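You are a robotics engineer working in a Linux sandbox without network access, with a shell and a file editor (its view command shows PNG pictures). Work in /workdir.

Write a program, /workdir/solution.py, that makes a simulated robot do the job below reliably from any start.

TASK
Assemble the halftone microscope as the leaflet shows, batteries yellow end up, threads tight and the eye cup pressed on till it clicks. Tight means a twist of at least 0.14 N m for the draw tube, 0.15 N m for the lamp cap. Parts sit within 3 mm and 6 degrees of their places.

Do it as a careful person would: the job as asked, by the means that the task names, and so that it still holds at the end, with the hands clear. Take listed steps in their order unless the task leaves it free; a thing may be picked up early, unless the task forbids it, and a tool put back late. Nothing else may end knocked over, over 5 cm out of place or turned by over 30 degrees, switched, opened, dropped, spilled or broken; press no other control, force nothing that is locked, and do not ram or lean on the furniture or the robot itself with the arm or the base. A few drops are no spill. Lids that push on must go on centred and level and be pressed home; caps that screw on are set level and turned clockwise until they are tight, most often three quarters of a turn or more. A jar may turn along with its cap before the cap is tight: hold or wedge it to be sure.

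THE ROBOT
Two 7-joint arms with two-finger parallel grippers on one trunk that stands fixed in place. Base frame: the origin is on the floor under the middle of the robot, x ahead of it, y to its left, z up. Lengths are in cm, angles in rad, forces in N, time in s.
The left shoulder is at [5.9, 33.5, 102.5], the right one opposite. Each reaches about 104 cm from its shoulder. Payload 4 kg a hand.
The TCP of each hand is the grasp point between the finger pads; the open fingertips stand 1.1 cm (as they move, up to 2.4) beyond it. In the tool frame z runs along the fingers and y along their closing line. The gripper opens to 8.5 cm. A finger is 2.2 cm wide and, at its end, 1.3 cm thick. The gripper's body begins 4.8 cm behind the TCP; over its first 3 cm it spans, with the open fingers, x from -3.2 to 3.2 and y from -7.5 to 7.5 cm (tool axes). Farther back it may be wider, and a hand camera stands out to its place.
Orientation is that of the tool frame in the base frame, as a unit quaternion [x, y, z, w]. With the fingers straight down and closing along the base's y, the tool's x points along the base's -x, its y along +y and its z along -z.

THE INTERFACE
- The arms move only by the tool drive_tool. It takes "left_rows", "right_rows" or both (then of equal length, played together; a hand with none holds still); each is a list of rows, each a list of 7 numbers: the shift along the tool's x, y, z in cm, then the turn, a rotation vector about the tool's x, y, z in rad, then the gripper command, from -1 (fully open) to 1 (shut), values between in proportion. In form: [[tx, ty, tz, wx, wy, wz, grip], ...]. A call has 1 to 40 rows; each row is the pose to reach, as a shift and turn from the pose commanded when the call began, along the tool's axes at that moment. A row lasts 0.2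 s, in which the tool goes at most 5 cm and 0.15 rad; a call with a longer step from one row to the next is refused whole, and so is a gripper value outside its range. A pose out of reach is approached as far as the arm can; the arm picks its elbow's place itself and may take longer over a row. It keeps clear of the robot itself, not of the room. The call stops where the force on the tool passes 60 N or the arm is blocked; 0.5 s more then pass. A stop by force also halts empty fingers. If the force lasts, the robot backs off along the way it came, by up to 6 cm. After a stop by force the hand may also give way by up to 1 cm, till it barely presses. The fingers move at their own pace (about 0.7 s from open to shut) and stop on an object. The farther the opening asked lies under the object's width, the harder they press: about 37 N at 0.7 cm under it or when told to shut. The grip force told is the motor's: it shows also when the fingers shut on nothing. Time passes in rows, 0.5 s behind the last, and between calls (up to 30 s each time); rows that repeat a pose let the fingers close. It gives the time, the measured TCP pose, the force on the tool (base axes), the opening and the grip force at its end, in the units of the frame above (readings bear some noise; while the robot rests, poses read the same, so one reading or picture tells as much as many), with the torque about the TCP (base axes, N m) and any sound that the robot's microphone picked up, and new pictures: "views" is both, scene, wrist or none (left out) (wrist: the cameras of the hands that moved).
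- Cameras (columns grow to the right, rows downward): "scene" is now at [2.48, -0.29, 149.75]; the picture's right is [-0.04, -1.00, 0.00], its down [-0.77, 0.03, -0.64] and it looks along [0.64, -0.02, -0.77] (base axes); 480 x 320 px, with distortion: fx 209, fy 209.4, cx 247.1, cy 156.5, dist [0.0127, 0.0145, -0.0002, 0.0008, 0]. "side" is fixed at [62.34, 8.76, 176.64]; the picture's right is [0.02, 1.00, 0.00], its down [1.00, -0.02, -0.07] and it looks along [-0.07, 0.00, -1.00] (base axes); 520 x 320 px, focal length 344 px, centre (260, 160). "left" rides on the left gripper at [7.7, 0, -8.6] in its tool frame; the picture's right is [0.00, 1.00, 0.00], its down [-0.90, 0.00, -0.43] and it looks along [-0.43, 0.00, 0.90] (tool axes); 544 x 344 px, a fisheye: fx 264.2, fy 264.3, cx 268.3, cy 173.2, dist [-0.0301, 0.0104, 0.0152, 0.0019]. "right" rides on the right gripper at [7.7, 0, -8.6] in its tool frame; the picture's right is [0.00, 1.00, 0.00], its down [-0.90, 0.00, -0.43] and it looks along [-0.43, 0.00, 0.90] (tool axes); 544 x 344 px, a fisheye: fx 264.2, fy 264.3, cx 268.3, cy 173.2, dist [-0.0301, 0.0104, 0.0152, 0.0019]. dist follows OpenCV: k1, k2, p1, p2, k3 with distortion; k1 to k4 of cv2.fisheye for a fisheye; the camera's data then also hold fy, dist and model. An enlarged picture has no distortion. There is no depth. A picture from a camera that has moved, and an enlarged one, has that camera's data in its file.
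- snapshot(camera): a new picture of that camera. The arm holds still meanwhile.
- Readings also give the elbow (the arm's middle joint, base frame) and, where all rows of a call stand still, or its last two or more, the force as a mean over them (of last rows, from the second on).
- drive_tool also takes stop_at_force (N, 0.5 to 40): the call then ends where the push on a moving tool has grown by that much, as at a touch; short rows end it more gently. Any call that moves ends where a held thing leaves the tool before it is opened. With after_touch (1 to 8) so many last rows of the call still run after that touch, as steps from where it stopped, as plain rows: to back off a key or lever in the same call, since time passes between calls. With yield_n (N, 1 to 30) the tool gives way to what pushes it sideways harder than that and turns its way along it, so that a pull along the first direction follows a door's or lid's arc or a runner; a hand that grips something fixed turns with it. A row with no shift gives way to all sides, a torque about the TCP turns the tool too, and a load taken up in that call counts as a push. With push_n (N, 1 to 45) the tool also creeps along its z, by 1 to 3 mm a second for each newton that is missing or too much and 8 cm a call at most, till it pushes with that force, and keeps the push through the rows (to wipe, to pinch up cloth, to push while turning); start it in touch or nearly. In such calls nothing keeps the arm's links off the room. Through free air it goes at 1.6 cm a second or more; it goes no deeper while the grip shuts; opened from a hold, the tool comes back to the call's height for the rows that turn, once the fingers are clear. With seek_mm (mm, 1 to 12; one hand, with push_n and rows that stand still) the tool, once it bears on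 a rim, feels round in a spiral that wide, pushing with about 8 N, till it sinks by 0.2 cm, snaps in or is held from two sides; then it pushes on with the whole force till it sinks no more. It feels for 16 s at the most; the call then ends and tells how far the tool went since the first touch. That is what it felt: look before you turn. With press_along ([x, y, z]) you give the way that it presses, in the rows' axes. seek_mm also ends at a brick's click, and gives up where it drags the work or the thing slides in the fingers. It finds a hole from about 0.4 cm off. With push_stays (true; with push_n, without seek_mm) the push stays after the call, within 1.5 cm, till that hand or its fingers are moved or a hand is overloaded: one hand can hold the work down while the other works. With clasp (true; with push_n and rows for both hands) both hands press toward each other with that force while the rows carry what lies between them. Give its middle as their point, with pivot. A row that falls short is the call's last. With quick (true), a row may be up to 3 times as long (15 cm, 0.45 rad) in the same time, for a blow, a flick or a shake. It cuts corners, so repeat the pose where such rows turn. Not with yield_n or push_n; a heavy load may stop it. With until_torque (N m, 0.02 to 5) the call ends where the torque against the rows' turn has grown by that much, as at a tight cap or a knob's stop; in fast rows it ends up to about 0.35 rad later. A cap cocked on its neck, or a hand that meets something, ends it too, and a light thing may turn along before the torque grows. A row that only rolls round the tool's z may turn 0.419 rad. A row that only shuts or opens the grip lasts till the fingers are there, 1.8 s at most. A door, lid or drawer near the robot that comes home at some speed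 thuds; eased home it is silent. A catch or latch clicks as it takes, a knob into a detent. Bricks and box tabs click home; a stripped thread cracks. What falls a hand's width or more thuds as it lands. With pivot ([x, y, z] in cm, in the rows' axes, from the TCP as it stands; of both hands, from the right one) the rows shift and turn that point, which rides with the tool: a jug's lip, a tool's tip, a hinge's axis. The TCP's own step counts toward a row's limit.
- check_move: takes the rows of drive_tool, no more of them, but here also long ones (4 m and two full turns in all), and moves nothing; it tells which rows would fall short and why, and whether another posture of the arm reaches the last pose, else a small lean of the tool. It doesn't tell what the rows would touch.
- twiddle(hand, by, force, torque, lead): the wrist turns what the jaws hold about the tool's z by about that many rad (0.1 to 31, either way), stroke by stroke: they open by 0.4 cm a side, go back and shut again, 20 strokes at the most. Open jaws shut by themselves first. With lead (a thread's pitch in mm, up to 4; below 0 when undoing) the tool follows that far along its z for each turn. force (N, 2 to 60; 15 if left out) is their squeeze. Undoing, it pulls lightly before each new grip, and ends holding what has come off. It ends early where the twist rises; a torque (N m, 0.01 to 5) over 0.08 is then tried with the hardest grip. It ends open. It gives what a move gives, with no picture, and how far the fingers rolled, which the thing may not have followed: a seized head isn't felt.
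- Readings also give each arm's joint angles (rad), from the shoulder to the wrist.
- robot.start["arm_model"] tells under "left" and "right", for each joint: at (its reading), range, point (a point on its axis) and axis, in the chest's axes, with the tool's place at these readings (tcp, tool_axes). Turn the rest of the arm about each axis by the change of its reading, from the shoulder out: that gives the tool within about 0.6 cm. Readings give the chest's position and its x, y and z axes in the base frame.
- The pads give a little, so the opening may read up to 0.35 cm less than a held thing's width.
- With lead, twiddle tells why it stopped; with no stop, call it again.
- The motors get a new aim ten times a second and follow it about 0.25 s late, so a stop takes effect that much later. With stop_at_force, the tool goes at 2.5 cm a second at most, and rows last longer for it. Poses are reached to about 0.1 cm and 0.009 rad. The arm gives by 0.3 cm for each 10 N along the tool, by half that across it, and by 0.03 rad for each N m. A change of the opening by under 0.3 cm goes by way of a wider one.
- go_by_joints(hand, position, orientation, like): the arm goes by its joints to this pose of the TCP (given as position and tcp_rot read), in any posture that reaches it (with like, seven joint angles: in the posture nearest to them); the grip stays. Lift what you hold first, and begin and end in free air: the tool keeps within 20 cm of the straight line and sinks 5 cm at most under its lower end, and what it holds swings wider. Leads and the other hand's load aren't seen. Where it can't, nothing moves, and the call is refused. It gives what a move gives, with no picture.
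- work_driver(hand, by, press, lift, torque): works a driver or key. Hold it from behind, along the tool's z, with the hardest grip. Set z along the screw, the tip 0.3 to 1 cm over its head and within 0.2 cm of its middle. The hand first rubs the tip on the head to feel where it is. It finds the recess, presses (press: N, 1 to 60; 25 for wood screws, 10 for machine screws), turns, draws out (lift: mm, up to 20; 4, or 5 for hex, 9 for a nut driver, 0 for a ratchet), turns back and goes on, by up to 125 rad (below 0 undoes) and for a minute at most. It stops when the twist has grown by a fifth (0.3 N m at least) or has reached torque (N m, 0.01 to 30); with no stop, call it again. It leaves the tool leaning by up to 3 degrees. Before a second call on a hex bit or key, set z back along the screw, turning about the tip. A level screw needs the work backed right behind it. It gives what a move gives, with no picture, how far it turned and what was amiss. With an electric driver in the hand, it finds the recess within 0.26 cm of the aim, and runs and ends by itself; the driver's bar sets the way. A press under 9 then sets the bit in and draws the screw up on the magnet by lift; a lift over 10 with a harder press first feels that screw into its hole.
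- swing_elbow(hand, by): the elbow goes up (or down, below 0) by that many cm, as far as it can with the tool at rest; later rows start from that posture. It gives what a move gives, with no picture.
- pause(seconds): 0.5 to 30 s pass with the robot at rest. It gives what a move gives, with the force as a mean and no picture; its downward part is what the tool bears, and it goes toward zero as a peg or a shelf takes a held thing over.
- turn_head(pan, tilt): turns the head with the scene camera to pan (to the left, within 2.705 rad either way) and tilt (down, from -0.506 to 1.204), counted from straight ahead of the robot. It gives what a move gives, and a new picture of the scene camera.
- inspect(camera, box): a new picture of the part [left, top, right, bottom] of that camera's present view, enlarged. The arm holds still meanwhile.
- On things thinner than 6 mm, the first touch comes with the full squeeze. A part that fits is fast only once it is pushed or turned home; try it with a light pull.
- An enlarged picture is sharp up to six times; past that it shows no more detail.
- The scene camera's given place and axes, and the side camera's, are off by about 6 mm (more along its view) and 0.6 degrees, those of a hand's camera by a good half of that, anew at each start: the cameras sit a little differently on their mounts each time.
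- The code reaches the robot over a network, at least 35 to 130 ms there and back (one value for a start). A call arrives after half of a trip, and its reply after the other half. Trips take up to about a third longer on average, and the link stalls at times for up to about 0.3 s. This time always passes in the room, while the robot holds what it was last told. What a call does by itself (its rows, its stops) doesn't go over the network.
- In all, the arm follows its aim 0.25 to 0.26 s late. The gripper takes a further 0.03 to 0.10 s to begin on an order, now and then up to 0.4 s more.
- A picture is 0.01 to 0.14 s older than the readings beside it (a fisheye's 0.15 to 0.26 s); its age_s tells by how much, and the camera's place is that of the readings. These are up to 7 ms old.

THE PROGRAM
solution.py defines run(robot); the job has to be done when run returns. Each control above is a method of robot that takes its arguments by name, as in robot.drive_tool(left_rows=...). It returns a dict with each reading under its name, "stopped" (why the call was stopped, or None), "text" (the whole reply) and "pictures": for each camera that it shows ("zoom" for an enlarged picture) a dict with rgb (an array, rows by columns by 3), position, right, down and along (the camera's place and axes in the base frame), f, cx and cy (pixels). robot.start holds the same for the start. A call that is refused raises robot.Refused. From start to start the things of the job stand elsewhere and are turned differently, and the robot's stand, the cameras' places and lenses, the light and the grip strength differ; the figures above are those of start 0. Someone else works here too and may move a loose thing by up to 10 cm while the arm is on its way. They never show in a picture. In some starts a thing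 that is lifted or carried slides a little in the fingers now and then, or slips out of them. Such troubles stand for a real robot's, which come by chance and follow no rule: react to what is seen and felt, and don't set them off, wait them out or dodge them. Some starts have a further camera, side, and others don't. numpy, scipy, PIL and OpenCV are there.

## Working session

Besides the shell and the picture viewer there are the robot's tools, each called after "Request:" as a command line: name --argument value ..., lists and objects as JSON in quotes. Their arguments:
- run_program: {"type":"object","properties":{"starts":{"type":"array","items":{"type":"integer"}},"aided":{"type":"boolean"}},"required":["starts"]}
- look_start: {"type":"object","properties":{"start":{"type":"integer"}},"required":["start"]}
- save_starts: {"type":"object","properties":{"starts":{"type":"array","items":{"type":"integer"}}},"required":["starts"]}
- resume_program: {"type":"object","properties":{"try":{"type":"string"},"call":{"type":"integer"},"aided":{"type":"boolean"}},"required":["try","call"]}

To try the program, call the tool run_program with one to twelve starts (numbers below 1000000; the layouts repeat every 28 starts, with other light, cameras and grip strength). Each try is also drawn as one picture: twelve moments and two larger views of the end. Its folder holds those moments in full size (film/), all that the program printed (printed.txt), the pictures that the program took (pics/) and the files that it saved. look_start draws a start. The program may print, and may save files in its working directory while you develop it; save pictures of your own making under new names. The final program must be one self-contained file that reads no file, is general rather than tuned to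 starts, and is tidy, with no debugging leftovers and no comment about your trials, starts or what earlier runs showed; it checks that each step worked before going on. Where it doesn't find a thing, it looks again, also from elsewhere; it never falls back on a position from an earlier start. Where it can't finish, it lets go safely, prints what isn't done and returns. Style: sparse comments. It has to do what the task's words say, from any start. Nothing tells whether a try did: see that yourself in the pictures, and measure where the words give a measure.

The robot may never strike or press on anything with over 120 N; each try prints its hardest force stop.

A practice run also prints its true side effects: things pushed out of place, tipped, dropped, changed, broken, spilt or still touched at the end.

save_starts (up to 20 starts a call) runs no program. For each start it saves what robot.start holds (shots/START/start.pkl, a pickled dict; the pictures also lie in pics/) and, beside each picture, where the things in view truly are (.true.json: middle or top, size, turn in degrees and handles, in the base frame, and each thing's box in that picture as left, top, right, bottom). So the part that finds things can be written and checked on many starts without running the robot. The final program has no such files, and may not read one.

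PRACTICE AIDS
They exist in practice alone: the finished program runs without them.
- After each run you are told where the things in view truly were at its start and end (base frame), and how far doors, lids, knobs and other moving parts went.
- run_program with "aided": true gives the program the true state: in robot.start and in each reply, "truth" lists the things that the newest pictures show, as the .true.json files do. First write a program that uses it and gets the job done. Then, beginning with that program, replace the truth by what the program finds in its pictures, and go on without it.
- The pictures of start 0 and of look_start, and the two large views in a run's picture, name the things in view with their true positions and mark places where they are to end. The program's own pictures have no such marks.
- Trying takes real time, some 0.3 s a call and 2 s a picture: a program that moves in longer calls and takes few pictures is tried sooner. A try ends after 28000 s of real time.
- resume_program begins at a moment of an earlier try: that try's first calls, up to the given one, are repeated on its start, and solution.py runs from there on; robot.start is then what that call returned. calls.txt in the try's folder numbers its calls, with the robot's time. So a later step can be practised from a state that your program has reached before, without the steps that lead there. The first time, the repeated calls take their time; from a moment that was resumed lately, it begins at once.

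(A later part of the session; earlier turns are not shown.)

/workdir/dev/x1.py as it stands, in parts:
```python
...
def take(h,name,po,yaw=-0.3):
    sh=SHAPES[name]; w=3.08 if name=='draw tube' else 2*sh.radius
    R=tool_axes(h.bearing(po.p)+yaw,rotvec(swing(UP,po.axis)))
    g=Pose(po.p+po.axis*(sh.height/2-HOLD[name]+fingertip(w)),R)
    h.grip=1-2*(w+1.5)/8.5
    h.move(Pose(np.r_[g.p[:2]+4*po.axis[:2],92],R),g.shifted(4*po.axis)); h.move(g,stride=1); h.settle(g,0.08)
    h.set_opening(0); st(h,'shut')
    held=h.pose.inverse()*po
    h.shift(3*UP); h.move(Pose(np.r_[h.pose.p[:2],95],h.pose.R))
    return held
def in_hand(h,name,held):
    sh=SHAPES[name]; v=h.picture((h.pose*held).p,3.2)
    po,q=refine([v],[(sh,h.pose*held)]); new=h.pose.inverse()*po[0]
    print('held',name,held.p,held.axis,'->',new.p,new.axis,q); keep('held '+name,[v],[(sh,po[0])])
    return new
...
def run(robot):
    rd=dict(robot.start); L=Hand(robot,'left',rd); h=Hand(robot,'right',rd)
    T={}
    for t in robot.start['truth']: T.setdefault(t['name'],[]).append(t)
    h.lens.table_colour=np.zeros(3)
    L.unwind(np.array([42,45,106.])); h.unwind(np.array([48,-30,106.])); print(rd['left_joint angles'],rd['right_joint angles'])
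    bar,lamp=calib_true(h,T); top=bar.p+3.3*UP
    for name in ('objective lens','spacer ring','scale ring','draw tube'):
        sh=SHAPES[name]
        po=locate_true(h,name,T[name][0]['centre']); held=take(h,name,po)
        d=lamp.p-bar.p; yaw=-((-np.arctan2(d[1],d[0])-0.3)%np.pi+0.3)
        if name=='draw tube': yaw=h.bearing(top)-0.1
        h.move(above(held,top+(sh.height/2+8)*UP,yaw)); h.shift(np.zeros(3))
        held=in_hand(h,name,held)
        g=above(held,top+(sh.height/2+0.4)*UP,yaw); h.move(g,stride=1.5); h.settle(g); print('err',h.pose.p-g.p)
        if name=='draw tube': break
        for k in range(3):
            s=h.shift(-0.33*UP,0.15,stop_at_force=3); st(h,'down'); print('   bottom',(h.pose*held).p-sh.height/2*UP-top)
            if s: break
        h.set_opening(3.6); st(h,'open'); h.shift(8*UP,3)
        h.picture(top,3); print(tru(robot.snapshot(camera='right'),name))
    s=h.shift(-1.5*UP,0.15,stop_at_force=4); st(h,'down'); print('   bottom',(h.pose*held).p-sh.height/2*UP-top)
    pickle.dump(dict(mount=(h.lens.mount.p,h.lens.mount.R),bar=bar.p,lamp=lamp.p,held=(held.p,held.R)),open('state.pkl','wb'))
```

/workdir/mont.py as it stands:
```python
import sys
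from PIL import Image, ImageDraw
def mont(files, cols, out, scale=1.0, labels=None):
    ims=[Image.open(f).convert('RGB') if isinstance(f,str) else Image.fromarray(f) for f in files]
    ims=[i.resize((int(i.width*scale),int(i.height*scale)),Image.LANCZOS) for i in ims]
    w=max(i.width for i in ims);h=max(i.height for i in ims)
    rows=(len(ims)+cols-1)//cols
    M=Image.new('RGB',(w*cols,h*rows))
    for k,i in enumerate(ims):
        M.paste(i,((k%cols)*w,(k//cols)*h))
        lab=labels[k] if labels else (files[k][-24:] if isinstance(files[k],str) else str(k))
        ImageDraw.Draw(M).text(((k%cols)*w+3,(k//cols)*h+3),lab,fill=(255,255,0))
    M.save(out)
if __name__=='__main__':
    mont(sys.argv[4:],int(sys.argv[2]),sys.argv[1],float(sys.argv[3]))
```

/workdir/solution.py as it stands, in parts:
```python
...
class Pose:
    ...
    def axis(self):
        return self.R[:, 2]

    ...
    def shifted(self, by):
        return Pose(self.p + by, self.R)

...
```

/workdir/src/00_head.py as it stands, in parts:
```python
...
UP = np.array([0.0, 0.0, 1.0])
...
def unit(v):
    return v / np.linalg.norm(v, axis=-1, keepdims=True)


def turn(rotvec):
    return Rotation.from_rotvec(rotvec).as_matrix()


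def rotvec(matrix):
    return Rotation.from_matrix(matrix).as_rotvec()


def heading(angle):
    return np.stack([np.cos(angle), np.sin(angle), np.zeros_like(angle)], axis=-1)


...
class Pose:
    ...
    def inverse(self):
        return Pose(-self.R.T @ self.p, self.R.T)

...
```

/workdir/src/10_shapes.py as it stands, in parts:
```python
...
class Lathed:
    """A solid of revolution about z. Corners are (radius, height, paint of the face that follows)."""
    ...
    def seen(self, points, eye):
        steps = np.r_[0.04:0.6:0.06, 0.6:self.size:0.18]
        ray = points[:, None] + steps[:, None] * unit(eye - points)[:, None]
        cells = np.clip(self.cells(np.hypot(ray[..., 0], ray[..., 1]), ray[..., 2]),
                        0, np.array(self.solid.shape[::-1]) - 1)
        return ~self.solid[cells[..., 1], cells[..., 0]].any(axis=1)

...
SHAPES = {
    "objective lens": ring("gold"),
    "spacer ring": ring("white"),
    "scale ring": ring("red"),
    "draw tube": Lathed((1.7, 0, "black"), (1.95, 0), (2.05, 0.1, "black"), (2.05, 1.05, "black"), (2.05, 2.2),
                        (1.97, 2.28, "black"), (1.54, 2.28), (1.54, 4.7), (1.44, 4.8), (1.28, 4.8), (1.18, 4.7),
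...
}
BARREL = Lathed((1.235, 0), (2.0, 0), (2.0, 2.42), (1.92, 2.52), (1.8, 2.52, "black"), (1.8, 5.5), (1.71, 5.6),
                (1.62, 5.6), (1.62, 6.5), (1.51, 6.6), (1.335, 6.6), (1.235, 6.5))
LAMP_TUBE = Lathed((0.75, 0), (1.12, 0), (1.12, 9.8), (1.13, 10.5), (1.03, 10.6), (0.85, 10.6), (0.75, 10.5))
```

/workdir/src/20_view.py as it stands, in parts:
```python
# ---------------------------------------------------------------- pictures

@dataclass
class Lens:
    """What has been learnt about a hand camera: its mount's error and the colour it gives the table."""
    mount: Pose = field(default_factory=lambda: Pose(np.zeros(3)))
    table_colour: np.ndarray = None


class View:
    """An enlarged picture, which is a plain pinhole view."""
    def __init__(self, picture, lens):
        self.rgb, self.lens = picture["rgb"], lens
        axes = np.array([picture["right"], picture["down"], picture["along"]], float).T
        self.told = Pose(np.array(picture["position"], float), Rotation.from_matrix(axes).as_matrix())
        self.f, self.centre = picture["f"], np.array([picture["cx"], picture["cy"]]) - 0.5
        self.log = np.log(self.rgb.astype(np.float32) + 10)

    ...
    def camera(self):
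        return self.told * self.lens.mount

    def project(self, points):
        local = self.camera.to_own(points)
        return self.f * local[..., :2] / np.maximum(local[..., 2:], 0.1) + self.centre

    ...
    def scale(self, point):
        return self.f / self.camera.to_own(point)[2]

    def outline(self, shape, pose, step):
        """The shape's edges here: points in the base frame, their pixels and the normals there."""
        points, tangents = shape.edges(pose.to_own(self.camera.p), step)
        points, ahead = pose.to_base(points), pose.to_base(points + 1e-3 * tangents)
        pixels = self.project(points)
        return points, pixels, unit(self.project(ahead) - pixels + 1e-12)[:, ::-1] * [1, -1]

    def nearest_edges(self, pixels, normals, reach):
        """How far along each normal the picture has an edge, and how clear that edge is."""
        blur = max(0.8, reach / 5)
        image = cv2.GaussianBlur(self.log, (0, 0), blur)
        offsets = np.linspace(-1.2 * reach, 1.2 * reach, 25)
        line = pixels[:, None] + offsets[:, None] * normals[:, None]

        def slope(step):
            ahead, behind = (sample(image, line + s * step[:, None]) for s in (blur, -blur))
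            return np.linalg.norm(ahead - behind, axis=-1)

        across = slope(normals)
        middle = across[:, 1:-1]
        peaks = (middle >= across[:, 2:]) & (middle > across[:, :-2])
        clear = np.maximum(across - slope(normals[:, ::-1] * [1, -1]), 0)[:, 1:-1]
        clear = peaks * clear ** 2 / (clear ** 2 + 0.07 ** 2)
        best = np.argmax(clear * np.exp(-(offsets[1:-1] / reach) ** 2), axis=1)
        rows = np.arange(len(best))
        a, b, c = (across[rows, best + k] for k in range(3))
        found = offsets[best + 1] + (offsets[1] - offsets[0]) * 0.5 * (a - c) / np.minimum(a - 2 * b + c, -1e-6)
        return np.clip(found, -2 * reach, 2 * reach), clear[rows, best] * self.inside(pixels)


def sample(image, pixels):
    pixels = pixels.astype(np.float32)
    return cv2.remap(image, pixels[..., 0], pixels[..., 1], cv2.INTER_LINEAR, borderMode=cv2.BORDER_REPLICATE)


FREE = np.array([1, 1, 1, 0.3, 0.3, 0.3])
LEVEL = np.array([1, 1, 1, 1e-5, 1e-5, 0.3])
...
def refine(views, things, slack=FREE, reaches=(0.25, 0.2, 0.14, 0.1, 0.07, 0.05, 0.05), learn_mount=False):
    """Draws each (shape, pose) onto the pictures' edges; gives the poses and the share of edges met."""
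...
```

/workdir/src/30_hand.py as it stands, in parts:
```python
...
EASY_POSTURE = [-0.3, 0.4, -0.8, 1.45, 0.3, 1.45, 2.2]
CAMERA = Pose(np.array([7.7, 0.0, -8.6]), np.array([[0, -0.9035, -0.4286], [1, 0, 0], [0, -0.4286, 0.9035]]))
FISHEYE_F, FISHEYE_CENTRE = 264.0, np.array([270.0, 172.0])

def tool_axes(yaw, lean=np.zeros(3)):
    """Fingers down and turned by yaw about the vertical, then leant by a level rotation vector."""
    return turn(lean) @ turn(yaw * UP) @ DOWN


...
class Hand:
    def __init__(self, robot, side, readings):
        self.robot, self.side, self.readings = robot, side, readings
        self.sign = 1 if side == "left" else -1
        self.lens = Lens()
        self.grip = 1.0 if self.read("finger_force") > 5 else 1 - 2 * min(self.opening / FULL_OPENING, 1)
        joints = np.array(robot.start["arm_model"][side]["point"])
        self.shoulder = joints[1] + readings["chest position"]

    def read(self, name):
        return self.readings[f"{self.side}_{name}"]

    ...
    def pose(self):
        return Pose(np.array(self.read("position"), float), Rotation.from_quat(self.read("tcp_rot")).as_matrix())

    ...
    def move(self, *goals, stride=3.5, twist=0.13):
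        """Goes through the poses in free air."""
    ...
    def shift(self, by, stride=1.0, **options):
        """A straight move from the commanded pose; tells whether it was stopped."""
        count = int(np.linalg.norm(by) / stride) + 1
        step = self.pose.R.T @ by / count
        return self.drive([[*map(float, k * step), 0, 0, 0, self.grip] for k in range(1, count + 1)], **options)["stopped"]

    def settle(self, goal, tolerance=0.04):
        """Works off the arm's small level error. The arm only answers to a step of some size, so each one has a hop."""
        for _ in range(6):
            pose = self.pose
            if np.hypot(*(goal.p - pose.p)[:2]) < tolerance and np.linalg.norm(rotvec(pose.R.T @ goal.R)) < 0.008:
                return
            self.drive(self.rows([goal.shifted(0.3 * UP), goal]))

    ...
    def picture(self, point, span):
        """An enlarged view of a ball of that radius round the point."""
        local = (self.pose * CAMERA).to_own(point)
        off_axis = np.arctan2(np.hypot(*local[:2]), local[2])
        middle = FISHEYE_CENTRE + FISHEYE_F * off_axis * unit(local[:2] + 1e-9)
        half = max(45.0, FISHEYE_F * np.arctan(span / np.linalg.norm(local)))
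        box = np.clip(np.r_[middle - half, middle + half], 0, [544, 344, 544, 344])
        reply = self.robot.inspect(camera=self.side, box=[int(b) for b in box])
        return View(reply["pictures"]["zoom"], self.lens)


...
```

Request:
run_program --starts '[4]' --aided true

```text
start 4: the program crashed; ended at 156 s after 95 calls; force stops 0; side effects: none; picture: runs/009_start4/film.png
truly, at the start (base frame, cm): microscope stand middle [60.2, -41.6, 79.8], turned 50.0 degrees; objective lens middle [48.8, -18.4, 74.7], turned -34.0 degrees; spacer ring middle [57.6, -22.9, 74.7], turned -80.0 degrees; scale ring middle [54.6, 6.8, 75.6], turned 89.0 degrees; eyepiece middle [62.7, -18.2, 76.0], turned -37.0 degrees; lamp battery middle [71.5, -6.4, 76.5], turned 51.0 degrees; lamp battery middle [71.0, -24.6, 76.5], turned -57.0 degrees; draw tube middle [76.8, -30.9, 76.4], turned -42.0 degrees; eye cup middle [47.6, 4.1, 75.6], turned 162.0 degrees; lamp cap middle [47.1, -13.3, 75.5], turned 162.0 degrees; microscope parts board middle [59.0, -1.0, 75.5], turned -90.0 degrees
truly, at the end (base frame, cm): microscope stand middle [60.2, -41.6, 79.8], turned 50.0 degrees; objective lens middle [58.4, -43.7, 78.3], turned -159.0 degrees; spacer ring middle [58.4, -43.7, 79.7], turned 153.0 degrees; scale ring middle [58.5, -43.8, 81.1], turned -63.0 degrees; eyepiece middle [62.7, -18.2, 76.0], turned -37.0 degrees; lamp battery middle [71.5, -6.4, 76.5], turned 51.0 degrees; lamp battery middle [71.0, -24.6, 76.5], turned -57.0 degrees; draw tube middle [76.8, -30.9, 76.4], turned -42.0 degrees; eye cup middle [47.6, 4.1, 75.6], turned 161.0 degrees; lamp cap middle [47.1, -13.3, 75.5], turned 162.0 degrees; plate cleaner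 cap middle [107.0, -35.0, 97.1], turned -75.0 degrees; plate cleaner bottle middle [107.0, -35.0, 85.8], turned -75.0 degrees; leaflet middle [95.4, -3.8, 87.3], turned -81.0 degrees; plate cleaner flip lid middle [109.9, -34.2, 99.4], turned to 125.0 degrees (shut 0.0, open 140.0); microscope parts board middle [59.0, -1.0, 75.5], turned -90.0 degrees; large printing plate middle [95.6, -62.5, 74.0], turned -90.0 degrees
truly, parts that move: plate cleaner flip lid turns from 0 (shut) to 140 (open) degrees: 125 at the start, 125 to 125 on the way, 125 at the end
7] yaw 0.389 [-0.003  0.006] F [0.3, 0.5, 0.2] T [0.01, 0.02, 0.0] w 2.43 30.6 
held scale ring [ 0.116 -0.05   2.342] [ 0.001 -0.002 -1.   ] -> [0.192 0.014 2.168] [ 0.017 -0.001 -1.   ] [0.85]
err [ 0.012  0.036 -0.004]
down t 138.0 [ 58.26 -43.87  84.46] yaw -2.264 [ 0.016 -0.01 ] F [0.2, 0.9, -0.2] T [-0.02, 0.01, 0.0] w 2.43 31.0 
   bottom [-0.058  0.061  0.046]
down t 139.2 [ 58.25 -43.89  84.05] yaw -2.264 [ 0.016 -0.01 ] F [-0.5, 0.4, 0.0] T [0.01, 0.01, -0.03] w 2.43 30.3 
   bottom [-0.068  0.041 -0.364]
   ! 140.5 right drive_tool ["stopped in row 3 (right hand): the force on the tool changed by as much as was asked; the commanded pose now lies on the row's line, as far along as the tool got"] 
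down t 140.5 [ 58.25 -43.88  84.  ] yaw -2.264 [ 0.016 -0.01 ] F [0.3, 0.2, 0.5] T [-0.03, 0.0, 0.01] w 2.43 31.0 ["stopped in row 3 (right hand): the force on the tool changed by as much as was asked; the commanded pose now lies on the row's line, as far along as the tool got"]
   bottom [-0.068  0.051 -0.414]
open t 141.5 [ 58.25 -43.88  84.  ] yaw -2.264 [ 0.016 -0.01 ] F [-0.6, 0.7, 0.2] T [0.0, 0.03, -0.02] w 3.72 0.0 
[{'name': 'scale ring', 'centre': [58.5, -43.8, 81.1], 'size': [2.4, 2.4, 1.4], 'yaw': -63.0, 'tilt': 0, 'foot_top_z': [80.4, 81.8]}]
draw tube score 0.6963682174682617 [ 76.89  -30.917  76.351] [ 0.003 -0.005  1.   ] [0.598] true [ 76.8 -30.9  76.4] 1.702430009841919
   ! 155.5 right drive_tool ['right hand out of reach, approached as far as the arm can: row 9 (row 9: joint 4 at its end (1 is at the shoulder); short by 0.5 cm and 0.052 rad)'] [0.031, 1.283, -0.478, 0.038, 0.48, 1.826, 2.78]
Traceback (most recent call last):
  File "solution.py", line 576, in run
    po=locate_true(h,name,T[name][0]['centre']); held=take(h,name,po)
                                                      ~~~~^^^^^^^^^^^
  File "solution.py", line 554, in take
    h.move(Pose(np.r_[g.p[:2]+4*po.axis[:2],92],R),g.shifted(4*po.axis)); h.move(g,stride=1); h.settle(g,0.08)
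    ~~~~~~^^^^^^^^^^^^^^^^^^^^^^^^^^^^^^^^^^^^^^^^^^^^^^^^^^^^^^^^^^^^^^
  File "solution.py", line 461, in move
    raise Trouble(f"the {self.side} hand did not get where it was sent: {reply['stopped']}")
<run_path>.Trouble: the right hand did not get where it was sent: None
```

```bash
cd /workdir; cut -c1-210 runs/009*/printed.txt | grep -v '!' | head -42; ls runs/009*/*.jpg runs/009*/pics/*.png | xargs -n1 basename | tr '\n' ' '; python3 mont.py v/a.png 4 0.7 runs/009*/fit_0[12]* runs/009*/fit_0[4-7]* runs/009*/fit_1[03]*
```

```text
[-0.771, 0.215, -0.55, 1.607, 0.11, 1.351, 2.536] [-0.482, 0.367, -0.794, 1.478, 0.262, 1.403, 2.403]
[ 0.104  0.139 -0.206 -0.001  0.002  0.     0.101  0.013 -0.056] [-0.079 -0.436 -0.103  0.217 -0.147 -0.027 -0.099  0.661  0.277 -0.268 -0.034 -0.782  0.357  0.055 -0.031  0.694  0.345  0.464 -0.687 -0.149  0.3
 -0.185]
stand [ 58.473 -43.758  78.249] [ 62.993 -38.352  80.278] 7.045708542268268 [0.65  0.603] [ 0.142  0.075 -0.404] [-0.003  0.    -0.   ]
objective lens score 0.8040722608566284 [ 48.848 -18.403  74.618] [ 0.005 -0.004  1.   ] [0.723] true [ 48.8 -18.4  74.7] 1.491260290145874
shut t 50.3 [ 48.88 -18.29  77.27] yaw 0.044 [0.004 0.004] F [-0.1, 0.9, 2.7] T [0.03, -0.01, -0.02] w 2.36 30.7 
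held objective lens [ 0.026 -0.122  2.651] [-0.001  0.    -1.   ] -> [0.153 0.036 2.497] [ 0.004  0.005 -1.   ] [0.88]
err [ 0.027 -0.028  0.034]
down t 63.7 [ 58.34 -43.77  84.84] yaw -2.268 [-0.004  0.   ] F [0.8, 0.4, 0.3] T [-0.03, -0.01, 0.01] w 2.36 30.4 
   bottom [-0.008  0.071  0.093]
down t 64.8 [ 58.35 -43.81  84.55] yaw -2.268 [-0.004  0.   ] F [0.2, 1.1, -0.9] T [0.04, 0.04, 0.01] w 2.36 30.7 
   bottom [ 0.002  0.031 -0.197]
down t 66.0 [ 58.36 -43.82  84.13] yaw -2.268 [-0.004  0.   ] F [0.2, 1.0, -0.6] T [0.01, 0.0, -0.03] w 2.36 30.9 
   bottom [ 0.012  0.021 -0.617]
open t 67.0 [ 58.35 -43.79  84.24] yaw -2.268 [-0.004  0.   ] F [0.0, 0.0, 0.7] T [-0.03, 0.0, -0.01] w 3.66 0.0 
[{'name': 'objective lens', 'centre': [58.4, -43.7, 78.3], 'size': [2.4, 2.4, 1.4], 'yaw': -159.0, 'tilt': 0, 'foot_top_z': [77.6, 79.0]}]
spacer ring score 0.7202826738357544 [ 57.666 -22.939  74.675] [-0.016  0.015  1.   ] [0.523] true [ 57.6 -22.9  74.7] 1.9740328788757324
shut t 87.4 [ 57.67 -22.91  77.14] yaw -0.100 [-0.017 -0.021] F [0.0, 0.5, 2.1] T [0.02, 0.0, 0.0] w 2.32 30.8 
held spacer ring [0.057 0.007 2.464] [-0.005 -0.002 -1.   ] -> [0.233 0.079 2.224] [-0.011 -0.02  -1.   ] [0.679]
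err [ 0.007 -0.015  0.063]
down t 102.2 [ 58.33 -43.95  84.65] yaw -2.271 [0.003 0.028] F [0.4, 0.8, 0.1] T [-0.02, 0.01, 0.03] w 2.32 31.0 ["stopped in row 3 (right hand): the force on the tool changed by as much as was asked; the comma
   bottom [ 0.005 -0.059  0.172]
open t 103.1 [ 58.33 -43.95  84.64] yaw -2.271 [0.003 0.028] F [0.5, 0.2, -0.5] T [-0.01, -0.01, 0.03] w 3.67 0.0 
[{'name': 'spacer ring', 'centre': [58.5, -43.7, 81.8], 'size': [2.4, 2.4, 1.4], 'yaw': 154.0, 'tilt': 29, 'foot_top_z': [80.6, 83.0]}]
scale ring score 0.8211569786071777 [54.659  6.762 75.528] [0.005 0.001 1.   ] [0.84] true [54.6  6.8 75.6] 1.751525640487671
shut t 121.6 [54.76  6.86 77.87] yaw 0.389 [-0.003  0.006] F [0.3, 0.5, 0.2] T [0.01, 0.02, 0.0] w 2.43 30.6 
held scale ring [ 0.116 -0.05   2.342] [ 0.001 -0.002 -1.   ] -> [0.192 0.014 2.168] [ 0.017 -0.001 -1.   ] [0.85]
err [ 0.012  0.036 -0.004]
down t 138.0 [ 58.26 -43.87  84.46] yaw -2.264 [ 0.016 -0.01 ] F [0.2, 0.9, -0.2] T [-0.02, 0.01, 0.0] w 2.43 31.0 
   bottom [-0.058  0.061  0.046]
down t 139.2 [ 58.25 -43.89  84.05] yaw -2.264 [ 0.016 -0.01 ] F [-0.5, 0.4, 0.0] T [0.01, 0.01, -0.03] w 2.43 30.3 
   bottom [-0.068  0.041 -0.364]
down t 140.5 [ 58.25 -43.88  84.  ] yaw -2.264 [ 0.016 -0.01 ] F [0.3, 0.2, 0.5] T [-0.03, 0.0, 0.01] w 2.43 31.0 ["stopped in row 3 (right hand): the force on the tool changed by as much as was asked; the comm
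   bottom [-0.068  0.051 -0.414]
open t 141.5 [ 58.25 -43.88  84.  ] yaw -2.264 [ 0.016 -0.01 ] F [-0.6, 0.7, 0.2] T [0.0, 0.03, -0.02] w 3.72 0.0 
[{'name': 'scale ring', 'centre': [58.5, -43.8, 81.1], 'size': [2.4, 2.4, 1.4], 'yaw': -63.0, 'tilt': 0, 'foot_top_z': [80.4, 81.8]}]
draw tube score 0.6963682174682617 [ 76.89  -30.917  76.351] [ 0.003 -0.005  1.   ] [0.598] true [ 76.8 -30.9  76.4] 1.702430009841919
Traceback (most recent call last):
fit_01_stand.jpg fit_02_stand.jpg fit_03_stand.jpg fit_04_stand.jpg fit_05_objective_lens.jpg fit_06_objective_lens.jpg fit_07_held_objective_lens.jpg fit_08_spacer_ring.jpg fit_09_spacer_ring.jpg fit_10_held_spacer_ring.jpg fit_11_scale_ring.jpg fit_12_scale_ring.jpg fit_13_held_scale_ring.jpg fit_14_draw_tube.jpg fit_15_draw_tube.jpg 000_left.png 000_right.png 000_scene.png 000_side.png 006_zoom.png 009_zoom.png 013_zoom.png 016_zoom.png 021_zoom.png 025_zoom.png 035_zoom.png 045_zoom.png 046_right.png 050_zoom.png 053_zoom.png 065_zoom.png 074_zoom.png 075_right.png 079_zoom.png 082_zoom.png 092_zoom.png 103_zoom.png 104_right.png 108_zoom.png 111_zoom.png 
```

View /workdir/v/a.png

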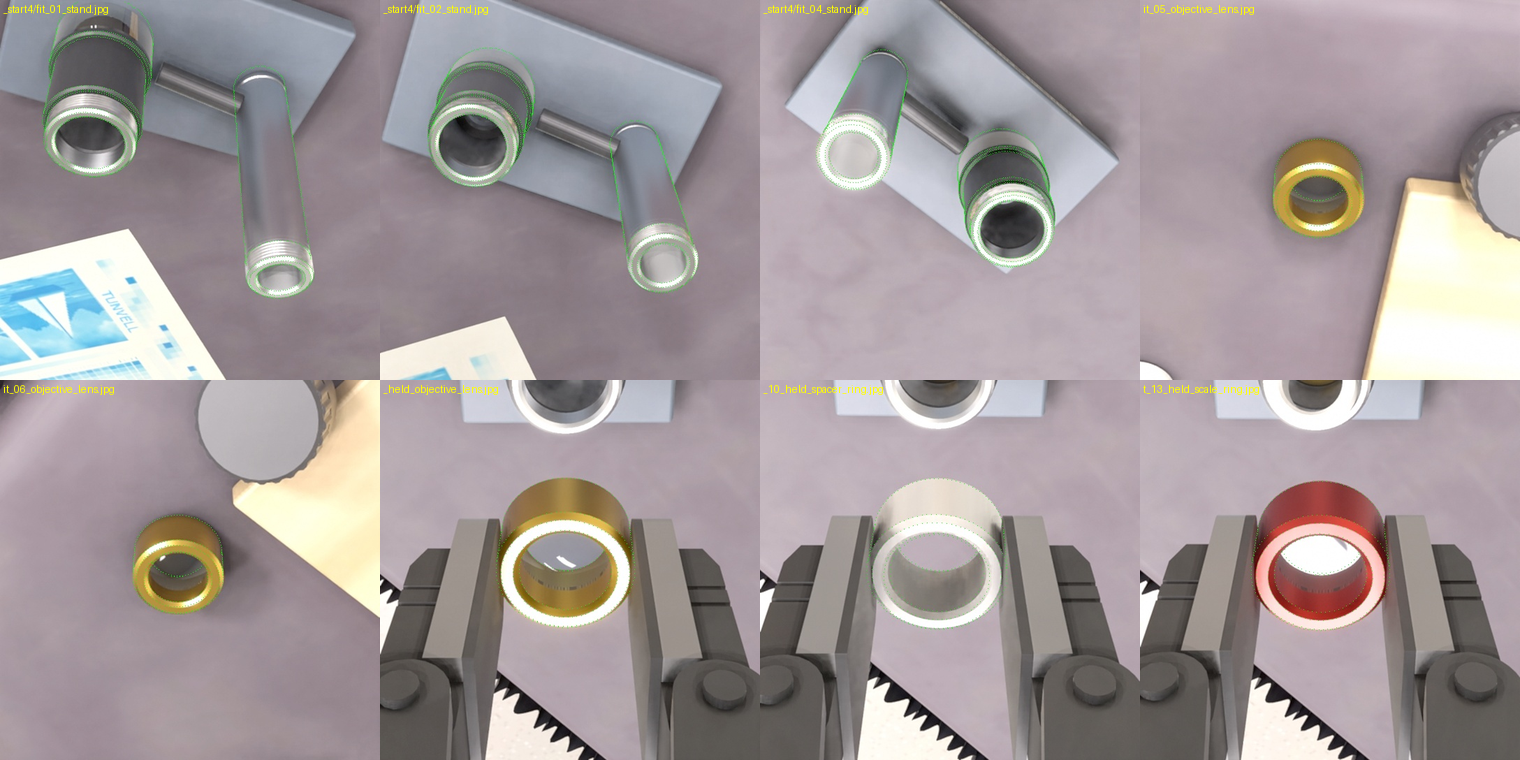

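```bash
cd /workdir; python3 - <<'EOF'
s=open('src/20_view.py').read()
s=s.replace("image = cv2.GaussianBlur(self.log, (0, 0), blur)","image = cv2.GaussianBlur(self.level, (0, 0), blur)")
s=s.replace("self.log = np.log(self.rgb.astype(np.float32) + 10)","self.level = self.rgb.astype(np.float32) + 10\n        self.log = np.log(self.level)")
s=s.replace("""clear = np.maximum(across - slope(normals[:, ::-1] * [1, -1]), 0)[:, 1:-1]
""","""clear = np.maximum(across - slope(normals[:, ::-1] * [1, -1]), 0) / (sample(image, line).mean(axis=-1) + 10)
        clear = clear[:, 1:-1]
""")
open('src/20_view.py','w').write(s)
EOF
cat >> dev/env.py <<'EOF'
import json
def loadv(path,lens):
    d=json.load(open(path.replace('.png','.json'))); d['rgb']=cv2.imread(path)[...,::-1].copy(); return View(d,lens)
def bundle(views,things,free_f=False,rounds=6):
    """poses, mount and every corner free"""
    lens=views[0].lens; n=len(things); f0=[v.f for v in views]
    outl=[sh.outline.copy() for sh,_ in things]; sizes=[o.size for o in outl]
    x=np.r_[lens.mount.p,rotvec(lens.mount.R),0,np.concatenate([p.p for _,p in things]),np.concatenate([o.ravel() for o in outl])]; x0=x.copy()
    def un(x):
        lens.mount=Pose(x[:3],turn(x[3:6]))
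        for v,f in zip(views,f0): v.f=f*(1+x[6])
        return x[7:7+3*n].reshape(n,3),[o.reshape(-1,2) for o in np.split(x[7+3*n:],np.cumsum(sizes)[:-1])]
    out0=heading(np.linspace(0,6.283,60,endpoint=False))
    for it in range(rounds):
        P,O=un(x); obs=[]
        for v in views:
            for k,(sh,_) in enumerate(things):
                J=[];U=[]
                for j,(r,z) in enumerate(sh.outline):
                    o=out0[sh.seen(r*out0+z*UP,v.camera.p-P[k])]
                    if r>0: J+=[j]*len(o); U.append(o)
                J=np.array(J);U=np.concatenate(U); X=P[k]+O[k][J,:1]*U+O[k][J,1:]*UP; px=v.project(X); sc=v.scale(P[k])
                nn=unit(v.project(X+1e-3*np.cross(UP,U))-px)[:,::-1]*[1,-1]
                f,c=v.nearest_edges(px,nn,max(2,0.05*sc)); obs.append((v,k,J,U,px+f[:,None]*nn,nn,np.sqrt(c)))
        def res(x):
            P,O=un(x)
            return np.r_[np.concatenate([((v.project(P[k]+O[k][J,:1]*U+O[k][J,1:]*UP)-u)*nn).sum(1)*w for v,k,J,U,u,nn,w in obs]),(x-x0)[7+3*n:]/0.05,x[6]*(10 if free_f else 1e6),x[:3]/0.3]
        x=least_squares(res,x,loss='cauchy',f_scale=0.7,x_scale='jac',max_nfev=12).x; r=res(x)
    P,O=un(x); print('mount',x[:3],x[3:6]*1000,'f',x[6],'med',np.median(abs(r[r!=0]))); print(P)
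    return P,O
EOF
cat > /tmp/s.py <<'EOF'
exec(open('/workdir/dev/env.py').read())
D=pickle.load(open('runs/005_start0/data.pkl','rb'))
for ff in (False,True):
    x=np.load('/tmp/x.npy'); L=Lens(Pose(x[6:9],turn(x[9:12])))
    vs=[View(D[i]['pic'],L) for i in range(9)]
    P,O=bundle(vs,[(BARREL,Pose(np.r_[x[:2],78.22])),(LAMP_TUBE,Pose(np.r_[x[3:5],80.23]))],ff)
    print(np.linalg.norm((P[0]-P[1])[:2])); print((O[0]+[0,P[0][2]-75]).T); print((O[1]+[0,P[1][2]-75]).T)
    for n,ix,p in (('eye cup',(9,10,11),[54.6,-8.8,75]),('lamp cap',(12,13,14),[62.7,-4.2,75.02]),('scale ring',(15,16,17),[60.7,5.5,75.6])):
        vs=[View(D[i]['pic'],L) for i in ix]
        for v in vs: v.f*=vs[0].f/vs[0].f
        po,q=refine(vs,[(SHAPES[n],Pose(np.array(p)))],FREE); print(n,po[0].p,po[0].axis,q,[refine([v],[(SHAPES[n],po[0])])[0][0].p-po[0].p for v in vs])
EOF
python3 /tmp/s.py
```

```text
mount [-0.152  0.122  0.24 ] [ 0.88  -4.17   5.292] f -7.520160050936794e-10 med 0.4027572498305565
[[ 64.972 -22.746  78.21 ]
 [ 71.793 -24.331  80.185]]
7.003396423630017
[[ 1.257  1.961  2.     1.94   1.783  1.797  1.712  1.625  1.598  1.496  1.332  1.232]
 [-0.089 -0.023  2.406  2.548  2.335  5.418  5.5    5.64   6.394  6.5    6.509  6.396]]
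[[ 0.75   1.081  1.145  1.118  1.015  0.854  0.753]
 [-0.115 -0.116  9.728 10.379 10.481 10.483 10.378]]
eye cup [54.672 -8.768 74.882] [ 0.007 -0.002  1.   ] [0.664] [array([ 0.036,  0.02 , -0.12 ]), array([ 0.165,  0.056, -0.059]), array([ 0.044, -0.052, -0.102])]
lamp cap [62.683 -4.2   74.989] [0.015 0.001 1.   ] [0.601] [array([ 0.027, -0.003, -0.082]), array([-0.185, -0.062,  0.067]), array([0.011, 0.034, 0.039])]
scale ring [60.698  5.503 75.489] [ 0.008 -0.002  1.   ] [0.777] [array([ 0.001,  0.014, -0.018]), array([ 0.146,  0.042, -0.061]), array([ 0.027, -0.036, -0.029])]
mount [-0.149  0.121  0.261] [ 0.712 -4.395  5.861] f -0.009578200646747725 med 0.3934426730604719
[[ 64.95  -22.739  78.218]
 [ 71.823 -24.341  80.222]]
7.057165435216434
[[ 1.254  1.982  2.018  1.951  1.8    1.812  1.726  1.637  1.61   1.508  1.342  1.241]
 [-0.081 -0.065  2.38   2.504  2.311  5.418  5.5    5.64   6.403  6.511  6.518  6.406]]
[[ 0.75   1.097  1.155  1.127  1.023  0.86   0.759]
 [-0.078 -0.146  9.765 10.42  10.522 10.526 10.418]]
eye cup [54.674 -8.769 74.884] [ 0.007 -0.003  1.   ] [0.658] [array([ 0.044,  0.024, -0.139]), array([ 0.185,  0.063, -0.066]), array([ 0.047, -0.061, -0.122])]
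lamp cap [62.686 -4.202 74.99 ] [0.015 0.001 1.   ] [0.6] [array([ 0.036,  0.001, -0.101]), array([-0.176, -0.057,  0.063]), array([0.015, 0.024, 0.018])]
scale ring [60.699  5.502 75.492] [ 0.009 -0.002  1.   ] [0.774] [array([ 0.01 ,  0.018, -0.037]), array([ 0.17 ,  0.05 , -0.071]), array([ 0.031, -0.045, -0.049])]
```

```bash
cd /workdir; python3 - <<'EOF'
s=open('src/10_shapes.py').read()
a=s.index('BARREL = ')
s=s[:a]+'''BARREL = Lathed((1.232, 0), (2.0, 0), (2.0, 2.5), (1.9, 2.6), (1.8, 2.6, "black"), (1.8, 5.5), (1.71, 5.6),
                (1.6, 5.6), (1.6, 6.5), (1.5, 6.6), (1.332, 6.6), (1.232, 6.5))
LAMP_TUBE = Lathed((0.752, 0), (1.1, 0), (1.1, 9.8), (1.12, 10.5), (1.015, 10.6), (0.852, 10.6), (0.752, 10.5))


'''
open('src/10_shapes.py','w').write(s)
EOF
cat > /tmp/s.py <<'EOF'
exec(open('/workdir/dev/env.py').read())
for s in range(6):
    st=pickle.load(open(f'shots/{s}/start.pkl','rb')); o=[]
    for h in ('left','right'):
        T=Pose(np.array(st[h+'_position']),Rotation.from_quat(st[h+'_tcp_rot']).as_matrix()); v=View(st['pictures'][h],Lens())
        m=T.inverse()*v.told; o+=[m.p,m.axis]
    print(*o)
D=pickle.load(open('runs/005_start0/data.pkl','rb'))
for d in D[:9]+D[18:22]:
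    m=Pose(*d['pose']).inverse()*View(d['pic'],Lens()).told; print(m.p,m.axis,end=' | ')
print()
R='runs/009_start4/pics/%03d_zoom.png'
L=Lens(); vs=[loadv(R%i,L) for i in (6,9,13,16)]
L.mount=Pose(np.array([0.142,0.075,-0.3]),turn([-0.003,0,0]))
po=[Pose(np.array([58.473,-43.758,78.249])),Pose(np.array([62.993,-38.352,80.278]))]
for k in range(2):
    po,q=refine(vs,list(zip((BARREL,LAMP_TUBE),po)),LEVEL,learn_mount=True); print(po[0].p,po[1].p,np.linalg.norm((po[0].p-po[1].p)[:2]),q,L.mount.p,rotvec(L.mount.R)*1000)
for n,ix,p,hi,shut,yaw in (('objective lens',(21,25),[48.85,-18.4,74.62],35,[48.88,-18.29,77.27],0.044),('spacer ring',(50,53),[57.67,-22.94,74.67],65,[57.67,-22.91,77.14],-0.1),('scale ring',(79,82),[54.66,6.76,75.53],92,[54.76,6.86,77.87],0.389)):
    sh=SHAPES[n]; p,q=refine([loadv(R%i,L) for i in ix],[(sh,Pose(np.array(p)))]); 
    held=Pose(np.array(shut),tool_axes(yaw)).inverse()*p[0]
    v=loadv(R%hi,L); T=v.told*Pose(np.array([7.66,0,-8.64]),CAMERA.R).inverse()
    p2,q2=refine([v],[(sh,T*held)]); print(n,p[0].p,p[0].axis,q,held.p,(T.inverse()*p2[0]).p,(T.inverse()*p2[0]).axis,q2)
EOF
python3 /tmp/s.py
```

```text
[ 7.74  0.05 -8.64] [-0.428 -0.     0.904] [ 7.593 -0.063 -8.635] [-0.428 -0.001  0.904]
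[ 7.613  0.03  -8.675] [-0.431  0.001  0.902] [ 7.75  0.   -8.61] [-0.432  0.001  0.902]
[ 7.63  0.05 -8.65] [-0.43   0.001  0.903] [ 7.753  0.01  -8.606] [-0.429  0.001  0.903]
[ 7.66 -0.05 -8.66] [-0.431  0.     0.902] [ 7.673  0.11  -8.635] [-0.43   0.     0.903]
[ 7.74 -0.04 -8.67] [-0.429 -0.     0.903] [ 7.61 -0.01 -8.59] [-0.429 -0.     0.903]
[ 7.76 -0.04 -8.65] [-0.43  -0.001  0.903] [ 7.603  0.03  -8.605] [-0.429 -0.001  0.903]
[ 7.615 -0.093 -8.641] [-0.428 -0.001  0.904] | [ 7.64  -0.071 -8.571] [-0.428  0.     0.904] | [ 7.576 -0.04  -8.594] [-0.429  0.     0.904] | [ 7.616  0.064 -8.624] [-0.43  -0.001  0.903] | [ 7.608  0.058 -8.556] [-0.431 -0.     0.903] | [ 7.622  0.049 -8.581] [-0.429 -0.003  0.904] | [ 7.698  0.079 -8.625] [-0.431  0.     0.902] | [ 7.589  0.023 -8.644] [-0.43  -0.001  0.903] | [ 7.613 -0.071 -8.613] [-0.428 -0.002  0.904] | [ 7.751 -0.02  -8.686] [-0.428  0.001  0.904] | [ 7.692  0.013 -8.694] [-0.429  0.002  0.903] | [ 7.699  0.098 -8.663] [-0.43   0.     0.903] | [ 7.762  0.034 -8.654] [-0.428 -0.     0.904] | 
[ 58.486 -43.741  78.258] [ 62.984 -38.371  80.256] 7.005133036790668 [0.647 0.575] [ 0.144  0.039 -0.263] [-4.411 -0.056 -0.077]
[ 58.486 -43.741  78.258] [ 62.984 -38.371  80.253] 7.005131863574331 [0.646 0.574] [ 0.144  0.03  -0.261] [-4.78  -0.036 -0.162]
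objective lens [ 48.844 -18.404  74.634] [ 0.011 -0.005  1.   ] [0.718] [ 0.041 -0.113  2.636] [ 0.057 -0.009  2.627] [-0.001  0.002 -1.   ] [0.859]
spacer ring [ 57.671 -22.946  74.68 ] [-0.019  0.011  1.   ] [0.56] [-0.005 -0.036  2.46 ] [0.111 0.002 2.393] [-0.013 -0.021 -1.   ] [0.666]
scale ring [54.654  6.762 75.552] [0.007 0.001 1.   ] [0.817] [ 0.135 -0.051  2.318] [ 0.113 -0.006  2.291] [ 0.012 -0.003 -1.   ] [0.849]
```

```bash
cd /workdir; cat > /tmp/s.py <<'EOF'
exec(open('/workdir/dev/env.py').read())
D=pickle.load(open('runs/005_start0/data.pkl','rb'))
for hand in ('right','left'):
    A=[];B=[];W=[]
    for d in D:
        if d.get('hand')==hand:
            v=View(d['pic'],Lens()); R=v.told.R@CAMERA.R.T
            A.append(np.c_[R,np.eye(3)]); B.append(v.told.p-d['pose'][0]); W.append(rotvec(R@d['pose'][1].T))
    x=np.linalg.lstsq(np.concatenate(A),np.concatenate(B),rcond=None)[0]; print(hand,x)
    print(np.array([b-a@x for a,b in zip(A,B)]).T); print(np.mean(W,0)*1000,np.std(W,0)*1000)
EOF
python3 /tmp/s.py
```

```text
right [ 7.669 -0.003 -8.604  0.04  -0.078  0.013]
[[ 0.013  0.     0.004  0.029  0.027 -0.017 -0.011 -0.016 -0.033 -0.01  -0.002 -0.002  0.018  0.002  0.016 -0.011 -0.027 -0.005  0.008  0.009  0.008]
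 [-0.021  0.012 -0.006  0.013  0.001  0.02  -0.009 -0.012 -0.024  0.01  -0.009  0.019 -0.024  0.032 -0.007  0.018  0.007 -0.026 -0.002 -0.002  0.008]
 [ 0.023 -0.033  0.009  0.023  0.014 -0.01   0.028  0.038 -0.004 -0.001 -0.007 -0.024 -0.009  0.004 -0.005 -0.022 -0.029 -0.017  0.007  0.007  0.007]]
[-0.035  0.863  0.607] [1.58  1.293 0.668]
left [ 7.655 -0.003 -8.606 -0.092  0.061  0.056]
[[-0.008  0.019 -0.004 -0.011 -0.013  0.018  0.01   0.009 -0.02 ]
 [-0.033 -0.001 -0.014  0.005  0.     0.047 -0.003 -0.002  0.002]
 [ 0.016 -0.016  0.004 -0.021 -0.022  0.003  0.029 -0.013  0.019]]
[0.511 0.412 0.556] [0.978 0.732 1.342]
```

```bash
cd /workdir; python3 - <<'EOF'
s=open('src/20_view.py').read()
s=s.replace('''    """What has been learnt about a hand camera: its mount's error and the colour it gives the table."""
    mount: Pose = field(default_factory=lambda: Pose(np.zeros(3)))
''','''    """What has been learnt about a hand camera: errors of its mount and its told place, and the table's colour."""
    mount: Pose = field(default_factory=lambda: Pose(np.zeros(3)))
    offset: np.ndarray = field(default_factory=lambda: np.zeros(3))
''')
s=s.replace('''        return self.told * self.lens.mount
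''','''        return self.told.shifted(-self.lens.offset) * self.lens.mount

    @property
    def tool(self):
        return self.told.shifted(-self.lens.offset) * CAMERA.inverse()
''')
s=s.replace('''# ---------------------------------------------------------------- pictures
''','''# ---------------------------------------------------------------- pictures

CAMERA = Pose(np.array([7.66, 0.0, -8.605]), turn([0, -0.4435, 0]) @ turn(UP * np.pi / 2))

''')
open('src/20_view.py','w').write(s)
s=open('src/30_hand.py').read()
s=s.replace("CAMERA = Pose(np.array([7.7, 0.0, -8.6]), np.array([[0, -0.9035, -0.4286], [1, 0, 0], [0, -0.4286, 0.9035]]))\n","")
s=s.replace("        self.lens = Lens()\n","        self.lens, self.offsets = Lens(), []\n")
s=s.replace('''        return View(reply["pictures"]["zoom"], self.lens)
''','''        view = View(reply["pictures"]["zoom"], self.lens)
        self.offsets.append((view.told * CAMERA.inverse()).p - self.pose.p)
        self.lens.offset = np.mean(self.offsets, axis=0)
        return view
''')
open('src/30_hand.py','w').write(s)
s=open('dev/x1.py').read()
s=s.replace("4*po.axis[:2],92]","4*po.axis[:2],85]").replace("h.shift(3*UP); h.move(Pose(np.r_[h.pose.p[:2],95],h.pose.R))","h.shift(3*UP); h.move(Pose(np.r_[h.pose.p[:2]-[0,0],85],h.pose.R),Pose(np.r_[h.pose.p[:2]-[4,0],95],h.pose.R))")
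s=s.replace("po,q=refine([v],[(sh,h.pose*held)]); new=h.pose.inverse()*po[0]","po,q=refine([v],[(sh,v.tool*held)]); new=v.tool.inverse()*po[0]")
s=s.replace("h.move(g,stride=1); h.settle(g,0.08)","h.move(g,stride=1); h.settle(g,0.1)")
s=s.replace("    pickle.dump(dict(","    print('STATE',repr(h.lens.mount.p.tolist()),repr(rotvec(h.lens.mount.R).tolist()),h.lens.offset.tolist(),bar.p.tolist(),lamp.p.tolist(),held.p.tolist(),held.axis.tolist())\n    pickle.dump(dict(")
open('dev/x1.py','w').write(s)
EOF
python3 - <<'EOF'
exec(open('/workdir/dev/env.py').read())
print(CAMERA.R)
D=pickle.load(open('runs/005_start0/data.pkl','rb'))
print(np.mean([rotvec(d['pose'][1].T@View(d['pic'],Lens()).tool.R) for d in D if 'pic' in d],0)*1000)
EOF
cat src/*.py dev/dbg.py dev/x1.py > solution.py
```

```text
[[ 0.    -0.903 -0.429]
 [ 1.     0.     0.   ]
 [ 0.    -0.429  0.903]]
[-0.031  0.043 -0.392]
```

Request:
run_program --starts '[4]' --aided true

```text
start 4: the program ran to its end; ended at 175 s after 114 calls; force stops 0; side effects: ms tube is still touched; picture: runs/010_start4/film.png
truly, at the start (base frame, cm): microscope stand middle [60.2, -41.6, 79.8], turned 50.0 degrees; objective lens middle [48.8, -18.4, 74.7], turned -34.0 degrees; spacer ring middle [57.6, -22.9, 74.7], turned -80.0 degrees; scale ring middle [54.6, 6.8, 75.6], turned 89.0 degrees; eyepiece middle [62.7, -18.2, 76.0], turned -37.0 degrees; lamp battery middle [71.5, -6.4, 76.5], turned 51.0 degrees; lamp battery middle [71.0, -24.6, 76.5], turned -57.0 degrees; draw tube middle [76.8, -30.9, 76.4], turned -42.0 degrees; eye cup middle [47.6, 4.1, 75.6], turned 162.0 degrees; lamp cap middle [47.1, -13.3, 75.5], turned 162.0 degrees; microscope parts board middle [59.0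, -1.0, 75.5], turned -90.0 degrees
truly, at the end (base frame, cm): microscope stand middle [60.2, -41.6, 79.8], turned 50.0 degrees; objective lens middle [58.4, -43.7, 78.3], turned -153.0 degrees; spacer ring middle [58.4, -43.7, 79.7], turned 154.0 degrees; scale ring middle [58.5, -43.7, 81.1], turned -60.0 degrees; eyepiece middle [62.7, -18.2, 76.0], turned -37.0 degrees; lamp battery middle [71.5, -6.4, 76.5], turned 51.0 degrees; lamp battery middle [71.0, -24.6, 76.5], turned -57.0 degrees; draw tube middle [58.4, -43.7, 83.7], turned -43.0 degrees; eye cup middle [47.6, 3.8, 75.6], turned 155.0 degrees; lamp cap middle [47.2, -13.3, 75.5], turned 161.0 degrees; large printing plate middle [95.6, -62.5, 74.0], turned -90.0 degrees; microscope parts board middle [59.0, -1.5, 75.5], turned -89.0 degrees
truly, parts that move: plate cleaner flip lid turns from 0 (shut) to 140 (open) degrees: 125 at the start, 125 to 125 on the way, 125 at the end
': 154.0, 'tilt': 0, 'foot_top_z': [79.0, 80.4]}]
scale ring score 0.8226107358932495 [54.527  6.168 75.471] [ 0.01 -0.    1.  ] [0.794] true [54.6  6.8 75.6] 2.0090436935424805
shut t 128.4 [54.55  6.14 77.83] yaw 0.387 [-0.003  0.006] F [-0.6, 0.0, 0.2] T [0.01, 0.01, -0.01] w 2.38 31.2 
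held scale ring [-0.004  0.036  2.359] [-0.003 -0.005 -1.   ] -> [-0.082  0.005  2.356] [ 0.012  0.005 -1.   ] [0.832]
err [ 0.032 -0.008  0.087]
down t 141.1 [ 58.46 -43.71  84.62] yaw -2.271 [ 0.003 -0.007] F [0.7, -0.5, 1.1] T [-0.01, 0.02, 0.03] w 2.38 30.6 
   bottom [ 0.031 -0.024  0.077]
down t 142.3 [ 58.42 -43.7   84.34] yaw -2.271 [ 0.003 -0.007] F [-0.2, 0.7, -0.5] T [-0.01, -0.03, 0.01] w 2.38 31.0 
   bottom [-0.009 -0.014 -0.203]
down t 143.6 [ 58.44 -43.71  84.03] yaw -2.271 [ 0.003 -0.007] F [-0.1, -1.6, 0.3] T [-0.03, -0.03, 0.05] w 2.38 31.0 
   bottom [ 0.011 -0.024 -0.513]
open t 144.6 [ 58.45 -43.61  84.  ] yaw -2.271 [ 0.009 -0.009] F [0.5, -0.7, 1.4] T [0.03, 0.0, -0.01] w 3.69 0.1 
[{'name': 'scale ring', 'centre': [58.5, -43.7, 81.1], 'size': [2.4, 2.4, 1.4], 'yaw': -60.0, 'tilt': 0, 'foot_top_z': [80.4, 81.8]}]
draw tube score 0.7241032719612122 [ 76.83  -30.963  76.224] [ 0.003 -0.002  1.   ] [0.614] true [ 76.8 -30.9  76.4] 1.5428988933563232
shut t 162.0 [ 76.9  -30.97  79.  ] yaw -0.265 [0.003 0.008] F [0.7, 1.0, 0.7] T [0.03, 0.01, 0.03] w 3.07 30.5 
held draw tube [ 0.046 -0.014  2.777] [ 0.005 -0.    -1.   ] -> [-0.06  -0.002  2.886] [ 0.034  0.004 -0.999] [0.518]
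err [-0.009  0.004 -0.003]
   ! 174.8 right drive_tool ["stopped in row 8 (right hand): the force on the tool changed by as much as was asked; the commanded pose now lies on the row's line, as far along as the tool got"] 
down t 174.8 [ 58.5  -43.76  86.28] yaw -0.289 [0.01  0.029] F [2.4, -1.8, 0.6] T [0.03, -0.01, -0.01] w 3.07 30.8 ["stopped in row 8 (right hand): the force on the tool changed by as much as was asked; the commanded pose now lies on the row's line, as far along as the tool got"]
   bottom [ 0.077 -0.005 -0.493]
STATE [0.17688731528407223, 0.03855388895434199, -0.22002897730084198] [-0.003312357510548147, -0.0011883633781204176, 0.0021743500397487163] [0.07591465658339676, 0.013127089053298752, 0.013828247606601968] [58.39678033131122, -43.744134533528296, 78.1865394021912] [62.90427273090035, -38.386036590230724, 80.19478558663548] [-0.060017948996545556, -0.0021637459096801592, 2.886088547393058] [0.03350360256192149, 0.003935899962560311, -0.99943084668568]
```

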